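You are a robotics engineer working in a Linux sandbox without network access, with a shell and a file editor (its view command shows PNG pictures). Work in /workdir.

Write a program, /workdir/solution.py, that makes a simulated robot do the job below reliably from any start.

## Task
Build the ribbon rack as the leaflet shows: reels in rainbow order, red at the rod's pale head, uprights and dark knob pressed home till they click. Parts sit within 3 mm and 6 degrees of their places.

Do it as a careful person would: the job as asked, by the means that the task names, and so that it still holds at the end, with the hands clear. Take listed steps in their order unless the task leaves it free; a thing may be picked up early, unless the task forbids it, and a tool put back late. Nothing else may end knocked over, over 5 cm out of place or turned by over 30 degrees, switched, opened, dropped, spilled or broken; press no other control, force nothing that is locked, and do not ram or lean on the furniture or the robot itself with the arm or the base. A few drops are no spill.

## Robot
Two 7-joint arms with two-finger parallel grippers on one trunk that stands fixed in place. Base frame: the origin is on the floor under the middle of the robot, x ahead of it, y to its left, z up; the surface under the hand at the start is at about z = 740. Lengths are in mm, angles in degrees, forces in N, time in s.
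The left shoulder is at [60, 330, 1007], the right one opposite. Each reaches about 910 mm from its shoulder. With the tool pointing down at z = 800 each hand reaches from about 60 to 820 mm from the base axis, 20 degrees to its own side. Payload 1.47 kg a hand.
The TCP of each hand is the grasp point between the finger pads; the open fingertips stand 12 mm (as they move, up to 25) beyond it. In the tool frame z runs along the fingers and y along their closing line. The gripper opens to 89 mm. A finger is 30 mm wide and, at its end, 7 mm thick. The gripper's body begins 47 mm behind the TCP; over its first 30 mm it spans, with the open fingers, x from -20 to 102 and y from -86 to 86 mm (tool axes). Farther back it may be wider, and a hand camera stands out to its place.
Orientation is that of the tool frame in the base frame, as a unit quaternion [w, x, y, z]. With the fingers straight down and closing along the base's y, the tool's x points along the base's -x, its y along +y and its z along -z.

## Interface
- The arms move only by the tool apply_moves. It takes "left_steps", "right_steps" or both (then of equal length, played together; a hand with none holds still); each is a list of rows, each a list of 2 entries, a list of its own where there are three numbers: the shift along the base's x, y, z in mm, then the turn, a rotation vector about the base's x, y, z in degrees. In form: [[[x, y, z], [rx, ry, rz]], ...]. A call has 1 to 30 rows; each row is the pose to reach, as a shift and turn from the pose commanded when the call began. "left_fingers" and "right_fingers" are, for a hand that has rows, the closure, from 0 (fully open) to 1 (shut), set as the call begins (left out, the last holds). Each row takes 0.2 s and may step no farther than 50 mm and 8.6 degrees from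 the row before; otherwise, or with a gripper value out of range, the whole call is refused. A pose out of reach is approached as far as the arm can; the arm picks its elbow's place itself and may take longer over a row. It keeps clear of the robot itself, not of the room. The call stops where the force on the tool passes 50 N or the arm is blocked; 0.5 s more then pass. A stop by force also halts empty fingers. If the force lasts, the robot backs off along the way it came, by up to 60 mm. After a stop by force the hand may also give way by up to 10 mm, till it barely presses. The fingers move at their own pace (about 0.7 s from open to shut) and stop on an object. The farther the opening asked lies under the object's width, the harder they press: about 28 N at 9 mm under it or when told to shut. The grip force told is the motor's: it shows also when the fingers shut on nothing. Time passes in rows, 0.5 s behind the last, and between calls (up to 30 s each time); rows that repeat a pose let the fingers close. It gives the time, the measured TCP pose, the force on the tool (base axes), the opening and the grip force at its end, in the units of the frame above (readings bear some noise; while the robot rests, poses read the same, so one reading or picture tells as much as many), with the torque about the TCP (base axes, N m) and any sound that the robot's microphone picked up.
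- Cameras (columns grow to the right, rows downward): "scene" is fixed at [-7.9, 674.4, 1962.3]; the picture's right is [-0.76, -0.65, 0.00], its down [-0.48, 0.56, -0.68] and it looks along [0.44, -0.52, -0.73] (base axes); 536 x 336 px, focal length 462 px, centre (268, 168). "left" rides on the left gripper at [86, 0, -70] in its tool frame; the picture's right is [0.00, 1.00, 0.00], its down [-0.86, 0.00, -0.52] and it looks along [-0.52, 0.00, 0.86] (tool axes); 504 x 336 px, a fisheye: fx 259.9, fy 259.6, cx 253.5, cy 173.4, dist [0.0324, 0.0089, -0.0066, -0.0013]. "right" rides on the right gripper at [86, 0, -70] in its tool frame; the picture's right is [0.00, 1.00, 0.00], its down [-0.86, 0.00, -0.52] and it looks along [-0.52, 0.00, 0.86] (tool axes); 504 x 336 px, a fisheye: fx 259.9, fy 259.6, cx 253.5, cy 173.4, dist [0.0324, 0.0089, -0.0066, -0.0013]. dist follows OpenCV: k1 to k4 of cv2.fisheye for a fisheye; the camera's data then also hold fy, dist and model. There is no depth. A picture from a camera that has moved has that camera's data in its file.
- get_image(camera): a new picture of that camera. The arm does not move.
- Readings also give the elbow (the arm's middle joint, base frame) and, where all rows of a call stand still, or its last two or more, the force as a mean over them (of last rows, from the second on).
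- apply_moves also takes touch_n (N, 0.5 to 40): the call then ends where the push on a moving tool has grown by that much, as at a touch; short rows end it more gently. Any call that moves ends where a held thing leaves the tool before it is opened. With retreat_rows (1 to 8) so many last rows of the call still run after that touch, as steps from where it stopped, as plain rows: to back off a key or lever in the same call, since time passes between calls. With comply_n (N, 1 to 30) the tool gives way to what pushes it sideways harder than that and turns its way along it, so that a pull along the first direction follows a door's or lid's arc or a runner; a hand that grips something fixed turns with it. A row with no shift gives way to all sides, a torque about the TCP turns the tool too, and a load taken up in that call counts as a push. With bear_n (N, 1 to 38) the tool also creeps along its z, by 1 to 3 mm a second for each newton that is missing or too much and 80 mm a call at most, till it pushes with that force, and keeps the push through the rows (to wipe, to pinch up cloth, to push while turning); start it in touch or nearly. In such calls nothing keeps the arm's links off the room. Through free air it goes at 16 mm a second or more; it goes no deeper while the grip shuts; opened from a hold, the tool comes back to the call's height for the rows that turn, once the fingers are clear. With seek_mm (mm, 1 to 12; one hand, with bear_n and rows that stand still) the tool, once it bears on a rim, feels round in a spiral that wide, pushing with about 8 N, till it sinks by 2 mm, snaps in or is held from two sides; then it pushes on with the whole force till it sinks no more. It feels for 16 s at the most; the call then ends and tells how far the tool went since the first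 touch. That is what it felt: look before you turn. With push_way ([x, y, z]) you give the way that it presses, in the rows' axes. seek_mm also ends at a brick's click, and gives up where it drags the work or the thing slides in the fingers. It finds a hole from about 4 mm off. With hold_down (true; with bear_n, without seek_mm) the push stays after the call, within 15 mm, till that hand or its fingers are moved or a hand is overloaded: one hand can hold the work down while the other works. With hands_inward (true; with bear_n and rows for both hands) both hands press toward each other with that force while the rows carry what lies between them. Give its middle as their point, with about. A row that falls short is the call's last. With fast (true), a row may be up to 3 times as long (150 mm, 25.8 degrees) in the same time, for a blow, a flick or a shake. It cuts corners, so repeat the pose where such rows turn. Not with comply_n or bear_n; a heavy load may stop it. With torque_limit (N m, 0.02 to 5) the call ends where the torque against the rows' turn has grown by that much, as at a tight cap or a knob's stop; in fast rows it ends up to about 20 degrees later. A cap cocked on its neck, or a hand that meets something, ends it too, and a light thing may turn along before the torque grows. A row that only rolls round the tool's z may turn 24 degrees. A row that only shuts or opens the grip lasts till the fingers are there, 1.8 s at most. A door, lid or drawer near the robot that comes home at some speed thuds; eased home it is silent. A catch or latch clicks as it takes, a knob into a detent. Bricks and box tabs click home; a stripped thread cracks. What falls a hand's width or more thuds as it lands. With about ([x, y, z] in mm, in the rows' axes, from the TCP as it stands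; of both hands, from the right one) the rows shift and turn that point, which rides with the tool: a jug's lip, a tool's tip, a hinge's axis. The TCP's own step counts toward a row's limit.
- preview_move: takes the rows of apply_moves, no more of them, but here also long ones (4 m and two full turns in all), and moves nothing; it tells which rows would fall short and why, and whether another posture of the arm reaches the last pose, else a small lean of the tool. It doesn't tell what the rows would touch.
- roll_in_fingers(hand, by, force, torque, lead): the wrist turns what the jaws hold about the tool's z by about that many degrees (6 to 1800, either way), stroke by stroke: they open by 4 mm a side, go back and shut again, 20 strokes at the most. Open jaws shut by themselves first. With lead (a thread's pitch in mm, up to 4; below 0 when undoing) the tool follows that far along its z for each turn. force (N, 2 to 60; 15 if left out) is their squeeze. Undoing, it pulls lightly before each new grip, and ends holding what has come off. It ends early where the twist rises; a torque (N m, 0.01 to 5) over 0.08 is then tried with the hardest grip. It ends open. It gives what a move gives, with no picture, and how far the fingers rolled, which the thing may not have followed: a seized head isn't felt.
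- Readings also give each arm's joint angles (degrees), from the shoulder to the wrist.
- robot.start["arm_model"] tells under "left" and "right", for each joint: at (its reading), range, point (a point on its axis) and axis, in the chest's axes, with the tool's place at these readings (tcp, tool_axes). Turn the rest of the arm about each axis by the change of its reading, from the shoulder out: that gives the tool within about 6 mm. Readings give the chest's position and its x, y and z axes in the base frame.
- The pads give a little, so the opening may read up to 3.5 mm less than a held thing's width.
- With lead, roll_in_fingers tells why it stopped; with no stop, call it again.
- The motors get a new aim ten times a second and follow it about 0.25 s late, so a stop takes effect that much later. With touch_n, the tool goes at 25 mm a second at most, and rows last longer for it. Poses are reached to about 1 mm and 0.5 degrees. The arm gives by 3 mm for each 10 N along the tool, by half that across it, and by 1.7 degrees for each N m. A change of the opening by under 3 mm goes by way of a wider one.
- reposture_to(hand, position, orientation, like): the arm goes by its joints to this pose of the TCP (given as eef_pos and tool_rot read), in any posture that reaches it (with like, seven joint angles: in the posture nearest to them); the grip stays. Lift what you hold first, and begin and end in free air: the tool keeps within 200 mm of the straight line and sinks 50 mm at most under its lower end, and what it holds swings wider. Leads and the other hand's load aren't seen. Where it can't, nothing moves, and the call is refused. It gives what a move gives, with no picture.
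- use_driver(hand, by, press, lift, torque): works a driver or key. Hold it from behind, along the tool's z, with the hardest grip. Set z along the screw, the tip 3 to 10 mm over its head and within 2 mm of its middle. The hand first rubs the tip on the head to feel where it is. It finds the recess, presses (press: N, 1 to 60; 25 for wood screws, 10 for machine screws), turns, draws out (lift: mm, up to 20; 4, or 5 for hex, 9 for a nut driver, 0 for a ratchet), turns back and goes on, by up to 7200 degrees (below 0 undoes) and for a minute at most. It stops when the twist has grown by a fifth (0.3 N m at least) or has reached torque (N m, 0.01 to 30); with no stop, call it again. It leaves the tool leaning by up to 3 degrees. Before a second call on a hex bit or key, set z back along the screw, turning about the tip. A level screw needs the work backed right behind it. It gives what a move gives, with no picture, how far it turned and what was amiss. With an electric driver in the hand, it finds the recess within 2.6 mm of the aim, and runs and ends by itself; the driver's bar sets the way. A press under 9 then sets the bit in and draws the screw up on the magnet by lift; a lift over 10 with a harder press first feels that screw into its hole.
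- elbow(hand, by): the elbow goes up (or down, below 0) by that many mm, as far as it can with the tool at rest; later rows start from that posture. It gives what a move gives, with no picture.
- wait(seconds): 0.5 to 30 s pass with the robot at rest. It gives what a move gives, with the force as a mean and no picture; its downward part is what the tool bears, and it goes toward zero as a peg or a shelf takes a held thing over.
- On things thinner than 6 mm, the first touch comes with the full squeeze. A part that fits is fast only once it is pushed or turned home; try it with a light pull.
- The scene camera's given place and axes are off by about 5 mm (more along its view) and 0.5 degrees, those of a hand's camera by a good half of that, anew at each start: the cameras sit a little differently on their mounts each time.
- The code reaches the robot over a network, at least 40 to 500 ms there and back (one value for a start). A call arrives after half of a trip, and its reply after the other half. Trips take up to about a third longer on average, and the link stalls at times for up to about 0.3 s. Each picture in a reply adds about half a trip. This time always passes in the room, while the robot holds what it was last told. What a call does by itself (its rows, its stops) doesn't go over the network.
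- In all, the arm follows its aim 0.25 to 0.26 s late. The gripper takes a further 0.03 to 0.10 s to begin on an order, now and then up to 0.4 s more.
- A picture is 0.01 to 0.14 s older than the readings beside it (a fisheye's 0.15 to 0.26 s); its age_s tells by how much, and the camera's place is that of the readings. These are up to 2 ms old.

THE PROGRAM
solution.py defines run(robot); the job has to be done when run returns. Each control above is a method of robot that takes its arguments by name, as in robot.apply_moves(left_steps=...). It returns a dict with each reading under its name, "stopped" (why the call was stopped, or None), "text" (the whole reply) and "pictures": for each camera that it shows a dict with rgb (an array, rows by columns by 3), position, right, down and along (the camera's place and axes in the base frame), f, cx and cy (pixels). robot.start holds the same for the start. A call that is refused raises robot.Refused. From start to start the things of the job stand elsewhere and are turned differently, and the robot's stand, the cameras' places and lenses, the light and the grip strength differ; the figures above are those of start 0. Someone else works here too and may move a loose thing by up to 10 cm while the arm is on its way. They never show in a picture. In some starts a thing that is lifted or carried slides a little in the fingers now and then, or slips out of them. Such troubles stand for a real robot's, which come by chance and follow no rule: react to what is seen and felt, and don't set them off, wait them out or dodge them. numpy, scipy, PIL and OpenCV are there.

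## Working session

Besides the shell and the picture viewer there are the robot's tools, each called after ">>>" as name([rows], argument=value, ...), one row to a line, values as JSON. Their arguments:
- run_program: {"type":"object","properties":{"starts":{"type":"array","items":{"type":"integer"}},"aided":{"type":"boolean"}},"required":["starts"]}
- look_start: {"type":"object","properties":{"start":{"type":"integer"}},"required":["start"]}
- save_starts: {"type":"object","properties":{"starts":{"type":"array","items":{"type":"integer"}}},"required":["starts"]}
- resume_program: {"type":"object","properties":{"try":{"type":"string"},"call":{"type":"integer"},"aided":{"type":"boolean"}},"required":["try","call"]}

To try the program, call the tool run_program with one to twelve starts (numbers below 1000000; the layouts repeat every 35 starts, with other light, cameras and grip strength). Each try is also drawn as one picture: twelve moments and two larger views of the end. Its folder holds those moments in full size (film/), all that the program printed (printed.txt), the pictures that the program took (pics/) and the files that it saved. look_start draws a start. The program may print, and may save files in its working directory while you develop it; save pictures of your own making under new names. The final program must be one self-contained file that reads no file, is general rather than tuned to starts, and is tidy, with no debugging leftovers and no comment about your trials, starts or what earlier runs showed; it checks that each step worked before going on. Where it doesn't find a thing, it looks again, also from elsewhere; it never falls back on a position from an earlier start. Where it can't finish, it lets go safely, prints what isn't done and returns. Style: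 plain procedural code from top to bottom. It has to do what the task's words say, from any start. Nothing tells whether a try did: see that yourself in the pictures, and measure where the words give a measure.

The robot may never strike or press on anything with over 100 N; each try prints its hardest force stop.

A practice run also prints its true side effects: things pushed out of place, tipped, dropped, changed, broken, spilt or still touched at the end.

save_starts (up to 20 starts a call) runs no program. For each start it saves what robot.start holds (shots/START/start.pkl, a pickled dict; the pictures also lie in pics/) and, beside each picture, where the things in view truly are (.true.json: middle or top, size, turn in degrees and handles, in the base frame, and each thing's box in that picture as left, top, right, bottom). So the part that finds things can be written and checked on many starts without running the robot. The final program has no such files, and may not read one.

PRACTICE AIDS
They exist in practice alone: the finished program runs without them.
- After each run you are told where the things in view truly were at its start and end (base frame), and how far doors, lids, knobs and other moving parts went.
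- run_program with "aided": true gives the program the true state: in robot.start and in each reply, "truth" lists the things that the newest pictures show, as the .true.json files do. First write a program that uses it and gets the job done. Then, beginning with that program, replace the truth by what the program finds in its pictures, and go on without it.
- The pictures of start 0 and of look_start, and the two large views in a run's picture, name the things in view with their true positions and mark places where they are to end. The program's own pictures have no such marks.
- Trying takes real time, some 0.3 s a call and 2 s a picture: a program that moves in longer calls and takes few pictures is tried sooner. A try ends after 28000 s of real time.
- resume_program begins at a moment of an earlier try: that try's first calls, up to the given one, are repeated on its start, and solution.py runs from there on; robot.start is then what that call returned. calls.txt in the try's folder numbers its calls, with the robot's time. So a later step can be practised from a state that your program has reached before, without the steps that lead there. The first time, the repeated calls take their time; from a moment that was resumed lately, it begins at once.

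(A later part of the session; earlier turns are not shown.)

>>> run_program(starts=[172,173,174,175,176,177,178,179,180,181,182,197])

```text
start 172: the program ran to its end; ended at 558 s after 369 calls; force stops 0; side effects: none; picture: runs/049_start172/film.png
truly, at the start (base frame, mm): ribbon rack base middle [663.0, 50.0, 769.0], turned -90.0 degrees; ribbon rod middle [552.0, 261.0, 774.0], turned 0.0 degrees; red ribbon reel middle [600.0, -278.0, 761.0], turned 118.0 degrees; orange ribbon reel middle [447.0, -24.0, 758.0], turned -65.0 degrees; yellow ribbon reel middle [728.0, -114.0, 761.0], turned -173.0 degrees; green ribbon reel middle [467.0, -205.0, 761.0], turned -170.0 degrees; blue ribbon reel middle [778.0, -289.0, 761.0], turned 46.0 degrees; purple ribbon reel middle [604.0, -165.0, 761.0], turned -105.0 degrees; walnut upright middle [723.0, 328.0, 790.0], turned -90.0 degrees; walnut upright middle [723.0, 272.0, 790.0], turned -90.0 degrees; walnut end knob middle [487.0, -92.0, 758.0], turned -93.0 degrees; rod cradle middle [553.0, 270.0, 762.0], turned -90.0 degrees; grey project board middle [623.0, 50.0, 744.0], turned -90.0 degrees; upright holder middle [723.0, 300.0, 758.0], turned -90.0 degrees
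truly, at the end (base frame, mm): ribbon rack base middle [666.0, 57.0, 769.0], turned -90.0 degrees; ribbon rod middle [666.0, 61.0, 808.0], turned 0.0 degrees; red ribbon reel middle [666.0, 122.0, 808.0], turned 180.0 degrees; orange ribbon reel middle [666.0, 97.0, 808.0], turned -180.0 degrees; yellow ribbon reel middle [666.0, 70.0, 808.0], turned 0.0 degrees; green ribbon reel middle [666.0, 45.0, 808.0], turned 180.0 degrees; blue ribbon reel middle [666.0, 17.0, 808.0], turned 0.0 degrees; purple ribbon reel middle [666.0, -8.0, 808.0], turned 180.0 degrees; walnut upright middle [666.0, 142.0, 792.0], turned -90.0 degrees; walnut upright middle [666.0, -28.0, 792.0], turned -90.0 degrees; walnut end knob middle [666.0, -44.0, 808.0], turned 180.0 degrees; rod cradle middle [552.0, 270.0, 762.0], turned -90.0 degrees; pink baby t-shirt middle [677.0, -446.0, 773.0]
The ribbon rack is built.

start 173: the program ran to its end; ended at 619 s after 398 calls; force stops 0; side effects: none; picture: runs/049_start173/film.png
truly, at the start (base frame, mm): ribbon rack base middle [598.0, 84.0, 769.0], turned -1.0 degrees; ribbon rod middle [552.0, 261.0, 774.0], turned 0.0 degrees; red ribbon reel middle [637.0, -302.0, 761.0], turned 162.0 degrees; orange ribbon reel middle [530.0, -15.0, 761.0], turned 101.0 degrees; yellow ribbon reel middle [723.0, -150.0, 761.0], turned -90.0 degrees; green ribbon reel middle [488.0, -222.0, 761.0], turned 53.0 degrees; blue ribbon reel middle [728.0, -250.0, 761.0], turned -90.0 degrees; purple ribbon reel middle [628.0, -140.0, 761.0], turned -90.0 degrees; walnut upright middle [723.0, 328.0, 790.0], turned -90.0 degrees; walnut upright middle [723.0, 272.0, 790.0], turned -90.0 degrees; walnut end knob middle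 [404.0, 30.0, 749.0], turned 89.0 degrees; rod cradle middle [553.0, 270.0, 762.0], turned -90.0 degrees; grey project board middle [623.0, 50.0, 744.0], turned -90.0 degrees; upright holder middle [723.0, 300.0, 758.0], turned -90.0 degrees
truly, at the end (base frame, mm): ribbon rack base middle [644.0, 49.0, 769.0], turned -90.0 degrees; ribbon rod middle [644.0, 53.0, 808.0], turned 0.0 degrees; red ribbon reel middle [644.0, 115.0, 808.0], turned -180.0 degrees; orange ribbon reel middle [644.0, 89.0, 808.0], turned 0.0 degrees; yellow ribbon reel middle [644.0, 63.0, 808.0], turned -180.0 degrees; green ribbon reel middle [644.0, 36.0, 808.0], turned 0.0 degrees; blue ribbon reel middle [644.0, 11.0, 808.0], turned -180.0 degrees; purple ribbon reel middle [644.0, -15.0, 808.0], turned 180.0 degrees; walnut upright middle [644.0, 134.0, 792.0], turned -90.0 degrees; walnut upright middle [644.0, -36.0, 792.0], turned -90.0 degrees; walnut end knob middle [644.0, -51.0, 808.0], turned 0.0 degrees; rod cradle middle [552.0, 270.0, 762.0], turned -90.0 degrees; pink baby t-shirt middle [677.0, -446.0, 773.0]
The ribbon rack is built.

start 174: the program ran to its end; ended at 651 s after 395 calls; force stops 0; side effects: none; picture: runs/049_start174/film.png
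truly, at the start (base frame, mm): ribbon rack base middle [684.0, 159.0, 769.0], turned 81.0 degrees; ribbon rod middle [552.0, 361.0, 774.0], turned 0.0 degrees; red ribbon reel middle [607.0, -208.0, 761.0], turned 165.0 degrees; orange ribbon reel middle [480.0, 83.0, 761.0], turned 9.0 degrees; yellow ribbon reel middle [723.0, -50.0, 761.0], turned -90.0 degrees; green ribbon reel middle [452.0, -98.0, 759.0], turned -139.0 degrees; blue ribbon reel middle [760.0, -192.0, 761.0], turned -161.0 degrees; purple ribbon reel middle [606.0, -40.0, 761.0], turned 54.0 degrees; walnut upright middle [723.0, 428.0, 790.0], turned -90.0 degrees; walnut upright middle [723.0, 372.0, 790.0], turned -90.0 degrees; walnut end knob middle [471.0, -1.0, 758.0], turned -55.0 degrees; grey project board middle [623.0, 150.0, 744.0], turned -90.0 degrees; rod cradle middle [553.0, 370.0, 762.0], turned -90.0 degrees; pink baby t-shirt middle [677.0, -346.0, 773.0]
truly, at the end (base frame, mm): ribbon rack base middle [686.0, 163.0, 769.0], turned 82.0 degrees; ribbon rod middle [686.0, 167.0, 809.0], turned -9.0 degrees; red ribbon reel middle [695.0, 227.0, 808.0], turned -8.0 degrees; orange ribbon reel middle [691.0, 202.0, 808.0], turned -8.0 degrees; yellow ribbon reel middle [687.0, 177.0, 808.0], turned 172.0 degrees; green ribbon reel middle [683.0, 150.0, 808.0], turned 172.0 degrees; blue ribbon reel middle [680.0, 124.0, 808.0], turned 172.0 degrees; purple ribbon reel middle [676.0, 99.0, 808.0], turned -8.0 degrees; walnut upright middle [698.0, 247.0, 792.0], turned -98.0 degrees; walnut upright middle [673.0, 79.0, 792.0], turned -98.0 degrees; walnut end knob middle [671.0, 64.0, 809.0], turned -8.0 degrees; rod cradle middle [551.0, 370.0, 762.0], turned -90.0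 degrees; pink baby t-shirt middle [677.0, -346.0, 773.0]; grey project board middle [623.0, 150.0, 744.0], turned -90.0 degrees
Trouble with the red: the red left the fingers
The ribbon rack is built.

start 175: the program ran to its end; ended at 710 s after 361 calls; force stops 0; side effects: none; picture: runs/049_start175/film.png
truly, at the start (base frame, mm): ribbon rack base middle [710.0, -48.0, 769.0], turned -91.0 degrees; ribbon rod middle [601.0, 164.0, 774.0], turned -1.0 degrees; red ribbon reel middle [670.0, -384.0, 761.0], turned 25.0 degrees; orange ribbon reel middle [522.0, -63.0, 761.0], turned -123.0 degrees; yellow ribbon reel middle [747.0, -211.0, 761.0], turned 11.0 degrees; green ribbon reel middle [516.0, -260.0, 761.0], turned 27.0 degrees; blue ribbon reel middle [749.0, -414.0, 760.0], turned -177.0 degrees; purple ribbon reel middle [670.0, -257.0, 761.0], turned 7.0 degrees; walnut upright middle [772.0, 230.0, 790.0], turned -91.0 degrees; walnut upright middle [772.0, 174.0, 790.0], turned -91.0 degrees; walnut end knob middle [617.0, -158.0, 758.0], turned -52.0 degrees; rod cradle middle [602.0, 173.0, 762.0], turned -91.0 degrees
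truly, at the end (base frame, mm): ribbon rack base middle [713.0, -43.0, 769.0], turned -90.0 degrees; ribbon rod middle [713.0, -39.0, 808.0], turned -1.0 degrees; red ribbon reel middle [713.0, 22.0, 808.0], turned 0.0 degrees; orange ribbon reel middle [713.0, -4.0, 808.0], turned 180.0 degrees; yellow ribbon reel middle [713.0, -29.0, 808.0], turned 180.0 degrees; green ribbon reel middle [713.0, -54.0, 808.0], turned 0.0 degrees; blue ribbon reel middle [712.0, -83.0, 808.0], turned 180.0 degrees; purple ribbon reel middle [712.0, -108.0, 808.0], turned 0.0 degrees; walnut upright middle [713.0, 42.0, 792.0], turned -90.0 degrees; walnut upright middle [712.0, -128.0, 792.0], turned -90.0 degrees; walnut end knob middle [712.0, -144.0, 808.0], turned -1.0 degrees; rod cradle middle [602.0, 173.0, 762.0], turned -90.0 degrees
The ribbon rack is built.

start 176: the program ran to its end; ended at 775 s after 385 calls; force stops 0; side effects: none; picture: runs/049_start176/film.png
truly, at the start (base frame, mm): ribbon rack base middle [681.0, 93.0, 769.0], turned -75.0 degrees; ribbon rod middle [552.0, 261.0, 774.0], turned 0.0 degrees; red ribbon reel middle [586.0, -247.0, 761.0], turned 175.0 degrees; orange ribbon reel middle [438.0, 29.0, 757.0], turned -118.0 degrees; yellow ribbon reel middle [710.0, -128.0, 761.0], turned -166.0 degrees; green ribbon reel middle [472.0, -173.0, 761.0], turned -89.0 degrees; blue ribbon reel middle [762.0, -234.0, 761.0], turned -173.0 degrees; purple ribbon reel middle [632.0, -168.0, 761.0], turned -178.0 degrees; walnut upright middle [723.0, 328.0, 790.0], turned -90.0 degrees; walnut upright middle [723.0, 272.0, 790.0], turned -90.0 degrees; walnut end knob middle [522.0, -28.0, 758.0], turned 98.0 degrees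; rod cradle middle [553.0, 270.0, 762.0], turned -90.0 degrees; grey project board middle [623.0, 50.0, 744.0], turned -90.0 degrees; upright holder middle [723.0, 300.0, 758.0], turned -90.0 degrees
truly, at the end (base frame, mm): ribbon rack base middle [682.0, 97.0, 769.0], turned -75.0 degrees; ribbon rod middle [681.0, 101.0, 808.0], turned 15.0 degrees; red ribbon reel middle [665.0, 159.0, 808.0], turned -165.0 degrees; orange ribbon reel middle [672.0, 135.0, 808.0], turned -165.0 degrees; yellow ribbon reel middle [678.0, 110.0, 808.0], turned 15.0 degrees; green ribbon reel middle [685.0, 86.0, 808.0], turned -165.0 degrees; blue ribbon reel middle [693.0, 59.0, 808.0], turned -165.0 degrees; purple ribbon reel middle [699.0, 35.0, 808.0], turned -165.0 degrees; walnut upright middle [660.0, 179.0, 792.0], turned -74.0 degrees; walnut upright middle [705.0, 15.0, 792.0], turned -75.0 degrees; walnut end knob middle [709.0, 0.0, 808.0], turned -165.0 degrees; rod cradle middle [553.0, 270.0, 762.0], turned -90.0 degrees; pink baby t-shirt middle [677.0, -446.0, 773.0]
Trouble with the red: the red is not where it was
The ribbon rack is built.

start 177: the program ran to its end; ended at 643 s after 356 calls; force stops 0; side effects: none; picture: runs/049_start177/film.png
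truly, at the start (base frame, mm): ribbon rack base middle [685.0, 76.0, 769.0], turned -89.0 degrees; ribbon rod middle [552.0, 261.0, 774.0], turned 0.0 degrees; red ribbon reel middle [601.0, -266.0, 761.0], turned -76.0 degrees; orange ribbon reel middle [582.0, 0.0, 761.0], turned -91.0 degrees; yellow ribbon reel middle [723.0, -150.0, 761.0], turned -90.0 degrees; green ribbon reel middle [412.0, -154.0, 752.0], turned -39.0 degrees; blue ribbon reel middle [686.0, -277.0, 761.0], turned -36.0 degrees; purple ribbon reel middle [636.0, -117.0, 761.0], turned -131.0 degrees; walnut upright middle [723.0, 328.0, 790.0], turned -90.0 degrees; walnut upright middle [723.0, 272.0, 790.0], turned -90.0 degrees; walnut end knob middle [464.0, -19.0, 758.0], turned 54.0 degrees; rod cradle middle [553.0, 270.0, 762.0], turned -90.0 degrees; grey project board middle [623.0, 50.0, 744.0], turned -90.0 degrees
truly, at the end (base frame, mm): ribbon rack base middle [688.0, 82.0, 769.0], turned -88.0 degrees; ribbon rod middle [688.0, 86.0, 808.0], turned 2.0 degrees; red ribbon reel middle [686.0, 147.0, 808.0], turned -178.0 degrees; orange ribbon reel middle [687.0, 120.0, 808.0], turned -178.0 degrees; yellow ribbon reel middle [688.0, 95.0, 808.0], turned -178.0 degrees; green ribbon reel middle [688.0, 70.0, 808.0], turned 2.0 degrees; blue ribbon reel middle [689.0, 42.0, 808.0], turned 2.0 degrees; purple ribbon reel middle [690.0, 17.0, 808.0], turned -178.0 degrees; walnut upright middle [686.0, 167.0, 792.0], turned -88.0 degrees; walnut upright middle [690.0, -3.0, 792.0], turned -89.0 degrees; walnut end knob middle [691.0, -19.0, 808.0], turned 2.0 degrees; rod cradle middle [552.0, 270.0, 762.0], turned -90.0 degrees; pink baby t-shirt middle [677.0, -446.0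, 773.0]
The ribbon rack is built.

start 178: the program ran to its end; ended at 835 s after 436 calls; force stops 0; side effects: none; picture: runs/049_start178/film.png
truly, at the start (base frame, mm): ribbon rack base middle [663.0, -50.0, 769.0], turned -90.0 degrees; ribbon rod middle [552.0, 161.0, 774.0], turned 0.0 degrees; red ribbon reel middle [706.0, -433.0, 757.0], turned 131.0 degrees; orange ribbon reel middle [441.0, -139.0, 757.0], turned 84.0 degrees; yellow ribbon reel middle [723.0, -250.0, 761.0], turned -90.0 degrees; green ribbon reel middle [511.0, -328.0, 761.0], turned 116.0 degrees; blue ribbon reel middle [728.0, -350.0, 761.0], turned -90.0 degrees; purple ribbon reel middle [628.0, -240.0, 761.0], turned -90.0 degrees; walnut upright middle [723.0, 228.0, 790.0], turned -90.0 degrees; walnut upright middle [723.0, 172.0, 790.0], turned -90.0 degrees; walnut end knob middle [561.0, -198.0, 758.0], turned 16.0 degrees; rod cradle middle [553.0, 170.0, 762.0], turned -90.0 degrees; grey project board middle [623.0, -50.0, 744.0], turned -90.0 degrees; upright holder middle [723.0, 200.0, 758.0], turned -90.0 degrees
truly, at the end (base frame, mm): ribbon rack base middle [665.0, -44.0, 769.0], turned -90.0 degrees; ribbon rod middle [666.0, -41.0, 809.0], turned 0.0 degrees; red ribbon reel middle [666.0, 20.0, 808.0], turned 180.0 degrees; orange ribbon reel middle [666.0, -6.0, 808.0], turned 0.0 degrees; yellow ribbon reel middle [666.0, -31.0, 808.0], turned 180.0 degrees; green ribbon reel middle [665.0, -56.0, 808.0], turned 180.0 degrees; blue ribbon reel middle [665.0, -85.0, 808.0], turned 180.0 degrees; purple ribbon reel middle [665.0, -110.0, 808.0], turned 180.0 degrees; walnut upright middle [666.0, 41.0, 792.0], turned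 -90.0 degrees; walnut upright middle [665.0, -129.0, 792.0], turned -90.0 degrees; walnut end knob middle [665.0, -145.0, 809.0], turned 0.0 degrees; rod cradle middle [553.0, 170.0, 762.0], turned -90.0 degrees; yellow baby t-shirt middle [676.0, 455.0, 772.0]
Trouble with the orange: the orange is not where it was
The ribbon rack is built.

start 179: the program ran to its end; ended at 711 s after 375 calls; force stops 0; side effects: none; picture: runs/049_start179/film.png
truly, at the start (base frame, mm): ribbon rack base middle [672.0, 29.0, 769.0], turned 75.0 degrees; ribbon rod middle [552.0, 261.0, 774.0], turned 0.0 degrees; red ribbon reel middle [576.0, -270.0, 761.0], turned 125.0 degrees; orange ribbon reel middle [538.0, 10.0, 761.0], turned -90.0 degrees; yellow ribbon reel middle [722.0, -161.0, 761.0], turned -111.0 degrees; green ribbon reel middle [484.0, -164.0, 761.0], turned 57.0 degrees; blue ribbon reel middle [728.0, -250.0, 761.0], turned -90.0 degrees; purple ribbon reel middle [628.0, -140.0, 761.0], turned -90.0 degrees; walnut upright middle [723.0, 328.0, 790.0], turned -90.0 degrees; walnut upright middle [723.0, 272.0, 790.0], turned -90.0 degrees; walnut end knob middle [449.0, -20.0, 749.0], turned -89.0 degrees; rod cradle middle [553.0, 270.0, 762.0], turned -90.0 degrees; grey project board middle [623.0, 50.0, 744.0], turned -90.0 degrees; pink baby t-shirt middle [677.0, -446.0, 773.0]; upright holder middle [723.0, 300.0, 758.0], turned -90.0 degrees
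truly, at the end (base frame, mm): ribbon rack base middle [678.0, 34.0, 769.0], turned 75.0 degrees; ribbon rod middle [678.0, 38.0, 808.0], turned -15.0 degrees; red ribbon reel middle [695.0, 97.0, 808.0], turned -15.0 degrees; orange ribbon reel middle [688.0, 73.0, 808.0], turned 165.0 degrees; yellow ribbon reel middle [681.0, 47.0, 808.0], turned 165.0 degrees; green ribbon reel middle [674.0, 23.0, 808.0], turned -15.0 degrees; blue ribbon reel middle [667.0, -4.0, 808.0], turned 165.0 degrees; purple ribbon reel middle [660.0, -28.0, 808.0], turned 165.0 degrees; walnut upright middle [700.0, 116.0, 792.0], turned -105.0 degrees; walnut upright middle [655.0, -48.0, 792.0], turned -105.0 degrees; walnut end knob middle [651.0, -63.0, 808.0], turned 165.0 degrees; rod cradle middle [553.0, 270.0, 762.0], turned -90.0 degrees; pink baby t-shirt middle [677.0, -446.0, 773.0]
The ribbon rack is built.

start 180: the program ran to its end; ended at 632 s after 387 calls; force stops 0; side effects: none; picture: runs/049_start180/film.png
truly, at the start (base frame, mm): ribbon rack base middle [659.0, 28.0, 769.0], turned 5.0 degrees; ribbon rod middle [552.0, 311.0, 774.0], turned 0.0 degrees; red ribbon reel middle [636.0, -246.0, 761.0], turned -90.0 degrees; orange ribbon reel middle [471.0, 64.0, 761.0], turned 101.0 degrees; yellow ribbon reel middle [723.0, -100.0, 761.0], turned -90.0 degrees; green ribbon reel middle [456.0, -157.0, 760.0], turned 149.0 degrees; blue ribbon reel middle [741.0, -172.0, 761.0], turned 8.0 degrees; purple ribbon reel middle [644.0, -93.0, 761.0], turned -66.0 degrees; walnut upright middle [723.0, 378.0, 790.0], turned -90.0 degrees; walnut upright middle [723.0, 322.0, 790.0], turned -90.0 degrees; walnut end knob middle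 [497.0, -26.0, 758.0], turned 26.0 degrees; grey project board middle [623.0, 100.0, 744.0], turned -90.0 degrees; rod cradle middle [553.0, 320.0, 762.0], turned -90.0 degrees; pink baby t-shirt middle [677.0, -396.0, 773.0]
truly, at the end (base frame, mm): ribbon rack base middle [644.0, 107.0, 769.0], turned -89.0 degrees; ribbon rod middle [644.0, 111.0, 808.0], turned 1.0 degrees; red ribbon reel middle [643.0, 171.0, 808.0], turned -179.0 degrees; orange ribbon reel middle [644.0, 146.0, 808.0], turned 1.0 degrees; yellow ribbon reel middle [644.0, 119.0, 808.0], turned -179.0 degrees; green ribbon reel middle [645.0, 94.0, 808.0], turned -179.0 degrees; blue ribbon reel middle [645.0, 67.0, 808.0], turned 1.0 degrees; purple ribbon reel middle [645.0, 41.0, 808.0], turned -179.0 degrees; walnut upright middle [643.0, 192.0, 792.0], turned -89.0 degrees; walnut upright middle [645.0, 22.0, 792.0], turned -89.0 degrees; walnut end knob middle [646.0, 6.0, 808.0], turned 1.0 degrees; rod cradle middle [552.0, 320.0, 762.0], turned -90.0 degrees; pink baby t-shirt middle [677.0, -396.0, 773.0]
The ribbon rack is built.

start 181: the program ran to its end; ended at 707 s after 417 calls; force stops 0; side effects: none; picture: runs/049_start181/film.png
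truly, at the start (base frame, mm): ribbon rack base middle [663.0, 50.0, 769.0], turned -90.0 degrees; ribbon rod middle [552.0, 261.0, 774.0], turned 0.0 degrees; red ribbon reel middle [618.0, -296.0, 761.0], turned -76.0 degrees; orange ribbon reel middle [470.0, -1.0, 761.0], turned -77.0 degrees; yellow ribbon reel middle [703.0, -178.0, 761.0], turned 87.0 degrees; green ribbon reel middle [457.0, -201.0, 760.0], turned -142.0 degrees; blue ribbon reel middle [801.0, -351.0, 752.0], turned -102.0 degrees; purple ribbon reel middle [628.0, -140.0, 761.0], turned -90.0 degrees; walnut upright middle [723.0, 328.0, 790.0], turned -90.0 degrees; walnut upright middle [723.0, 272.0, 790.0], turned -90.0 degrees; walnut end knob middle [398.0, -28.0, 749.0], turned -96.0 degrees; rod cradle middle [553.0, 270.0, 762.0], turned -90.0 degrees; grey project board middle [623.0, 50.0, 744.0], turned -90.0 degrees
truly, at the end (base frame, mm): ribbon rack base middle [667.0, 58.0, 769.0], turned -90.0 degrees; ribbon rod middle [667.0, 61.0, 808.0], turned 0.0 degrees; red ribbon reel middle [667.0, 123.0, 808.0], turned -180.0 degrees; orange ribbon reel middle [667.0, 98.0, 808.0], turned -180.0 degrees; yellow ribbon reel middle [667.0, 71.0, 808.0], turned 0.0 degrees; green ribbon reel middle [667.0, 46.0, 808.0], turned 0.0 degrees; blue ribbon reel middle [668.0, 19.0, 808.0], turned -180.0 degrees; purple ribbon reel middle [668.0, -7.0, 808.0], turned -180.0 degrees; walnut upright middle [667.0, 143.0, 792.0], turned -90.0 degrees; walnut upright middle [668.0, -27.0, 792.0], turned -90.0 degrees; walnut end knob middle [668.0, -43.0, 808.0], turned -180.0 degrees; rod cradle middle [552.0, 270.0, 762.0], turned -90.0 degrees; pink baby t-shirt middle [677.0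, -446.0, 773.0]
Trouble with the knob: no hand could take the knob where it lay
The ribbon rack is built.

start 182: the program ran to its end; ended at 576 s after 369 calls; force stops 0; side effects: none; picture: runs/049_start182/film.png
truly, at the start (base frame, mm): ribbon rack base middle [731.0, 65.0, 769.0], turned -91.0 degrees; ribbon rod middle [552.0, 261.0, 774.0], turned 0.0 degrees; red ribbon reel middle [597.0, -274.0, 761.0], turned -27.0 degrees; orange ribbon reel middle [472.0, -11.0, 761.0], turned -110.0 degrees; yellow ribbon reel middle [723.0, -127.0, 761.0], turned -76.0 degrees; green ribbon reel middle [492.0, -207.0, 761.0], turned -46.0 degrees; blue ribbon reel middle [776.0, -258.0, 761.0], turned -146.0 degrees; purple ribbon reel middle [628.0, -140.0, 761.0], turned -90.0 degrees; walnut upright middle [723.0, 328.0, 790.0], turned -90.0 degrees; walnut upright middle [723.0, 272.0, 790.0], turned -90.0 degrees; walnut end knob middle [429.0, -135.0, 749.0], turned 6.0 degrees; rod cradle middle [553.0, 270.0, 762.0], turned -90.0 degrees; grey project board middle [623.0, 50.0, 744.0], turned -90.0 degrees; pink baby t-shirt middle [677.0, -446.0, 773.0]; upright holder middle [723.0, 300.0, 758.0], turned -90.0 degrees
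truly, at the end (base frame, mm): ribbon rack base middle [733.0, 67.0, 769.0], turned -91.0 degrees; ribbon rod middle [733.0, 70.0, 808.0], turned -1.0 degrees; red ribbon reel middle [734.0, 131.0, 808.0], turned -1.0 degrees; orange ribbon reel middle [734.0, 106.0, 808.0], turned 179.0 degrees; yellow ribbon reel middle [733.0, 81.0, 808.0], turned 179.0 degrees; green ribbon reel middle [733.0, 54.0, 808.0], turned -1.0 degrees; blue ribbon reel middle [732.0, 29.0, 808.0], turned 179.0 degrees; purple ribbon reel middle [732.0, 3.0, 808.0], turned 179.0 degrees; walnut upright middle [735.0, 152.0, 792.0], turned -92.0 degrees; walnut upright middle [731.0, -18.0, 792.0], turned -91.0 degrees; walnut end knob middle [731.0, -35.0, 808.0], turned -1.0 degrees; rod cradle middle [553.0, 270.0, 762.0], turned -90.0 degrees; pink baby t-shirt middle [677.0, -446.0, 773.0]
The ribbon rack is built.

start 197: the program ran to its end; ended at 565 s after 360 calls; force stops 0; side effects: none; picture: runs/049_start197/film.png
truly, at the start (base frame, mm): ribbon rack base middle [705.0, 33.0, 769.0], turned -93.0 degrees; ribbon rod middle [552.0, 261.0, 774.0], turned 0.0 degrees; red ribbon reel middle [584.0, -288.0, 761.0], turned 74.0 degrees; orange ribbon reel middle [560.0, 12.0, 761.0], turned -3.0 degrees; yellow ribbon reel middle [723.0, -150.0, 761.0], turned -90.0 degrees; green ribbon reel middle [453.0, -212.0, 759.0], turned -92.0 degrees; blue ribbon reel middle [758.0, -232.0, 761.0], turned -36.0 degrees; purple ribbon reel middle [580.0, -172.0, 761.0], turned 105.0 degrees; walnut upright middle [723.0, 328.0, 790.0], turned -90.0 degrees; walnut upright middle [723.0, 272.0, 790.0], turned -90.0 degrees; walnut end knob middle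 [466.0, -62.0, 758.0], turned 46.0 degrees; rod cradle middle [553.0, 270.0, 762.0], turned -90.0 degrees; grey project board middle [623.0, 50.0, 744.0], turned -90.0 degrees
truly, at the end (base frame, mm): ribbon rack base middle [709.0, 38.0, 769.0], turned -93.0 degrees; ribbon rod middle [709.0, 42.0, 808.0], turned -3.0 degrees; red ribbon reel middle [713.0, 103.0, 808.0], turned -3.0 degrees; orange ribbon reel middle [711.0, 78.0, 808.0], turned -3.0 degrees; yellow ribbon reel middle [710.0, 51.0, 808.0], turned 177.0 degrees; green ribbon reel middle [708.0, 26.0, 808.0], turned -3.0 degrees; blue ribbon reel middle [707.0, -1.0, 808.0], turned -3.0 degrees; purple ribbon reel middle [706.0, -26.0, 808.0], turned -3.0 degrees; walnut upright middle [714.0, 123.0, 792.0], turned -93.0 degrees; walnut upright middle [704.0, -47.0, 792.0], turned -94.0 degrees; walnut end knob middle [703.0, -63.0, 808.0], turned -3.0 degrees; rod cradle middle [552.0, 270.0, 762.0], turned -90.0 degrees; pink baby t-shirt middle [677.0, -446.0, 773.0]
The ribbon rack is built.
```

```bash
cd /workdir && for s in 172 175 178; do echo $s $(grep get_image runs/049_start$s/calls.txt | tail -22 | awk '{print $1}'); done
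```

```text
172 259 269 270 273 274 282 283 289 290 296 297 302 313 314 332 333 347 348 362 363 365 366
175 247 258 259 262 263 273 274 280 281 287 288 294 304 305 324 325 338 339 353 354 356 357
178 318 321 322 334 335 341 342 348 349 355 365 366 385 386 401 402 415 416 428 429 431 432
```

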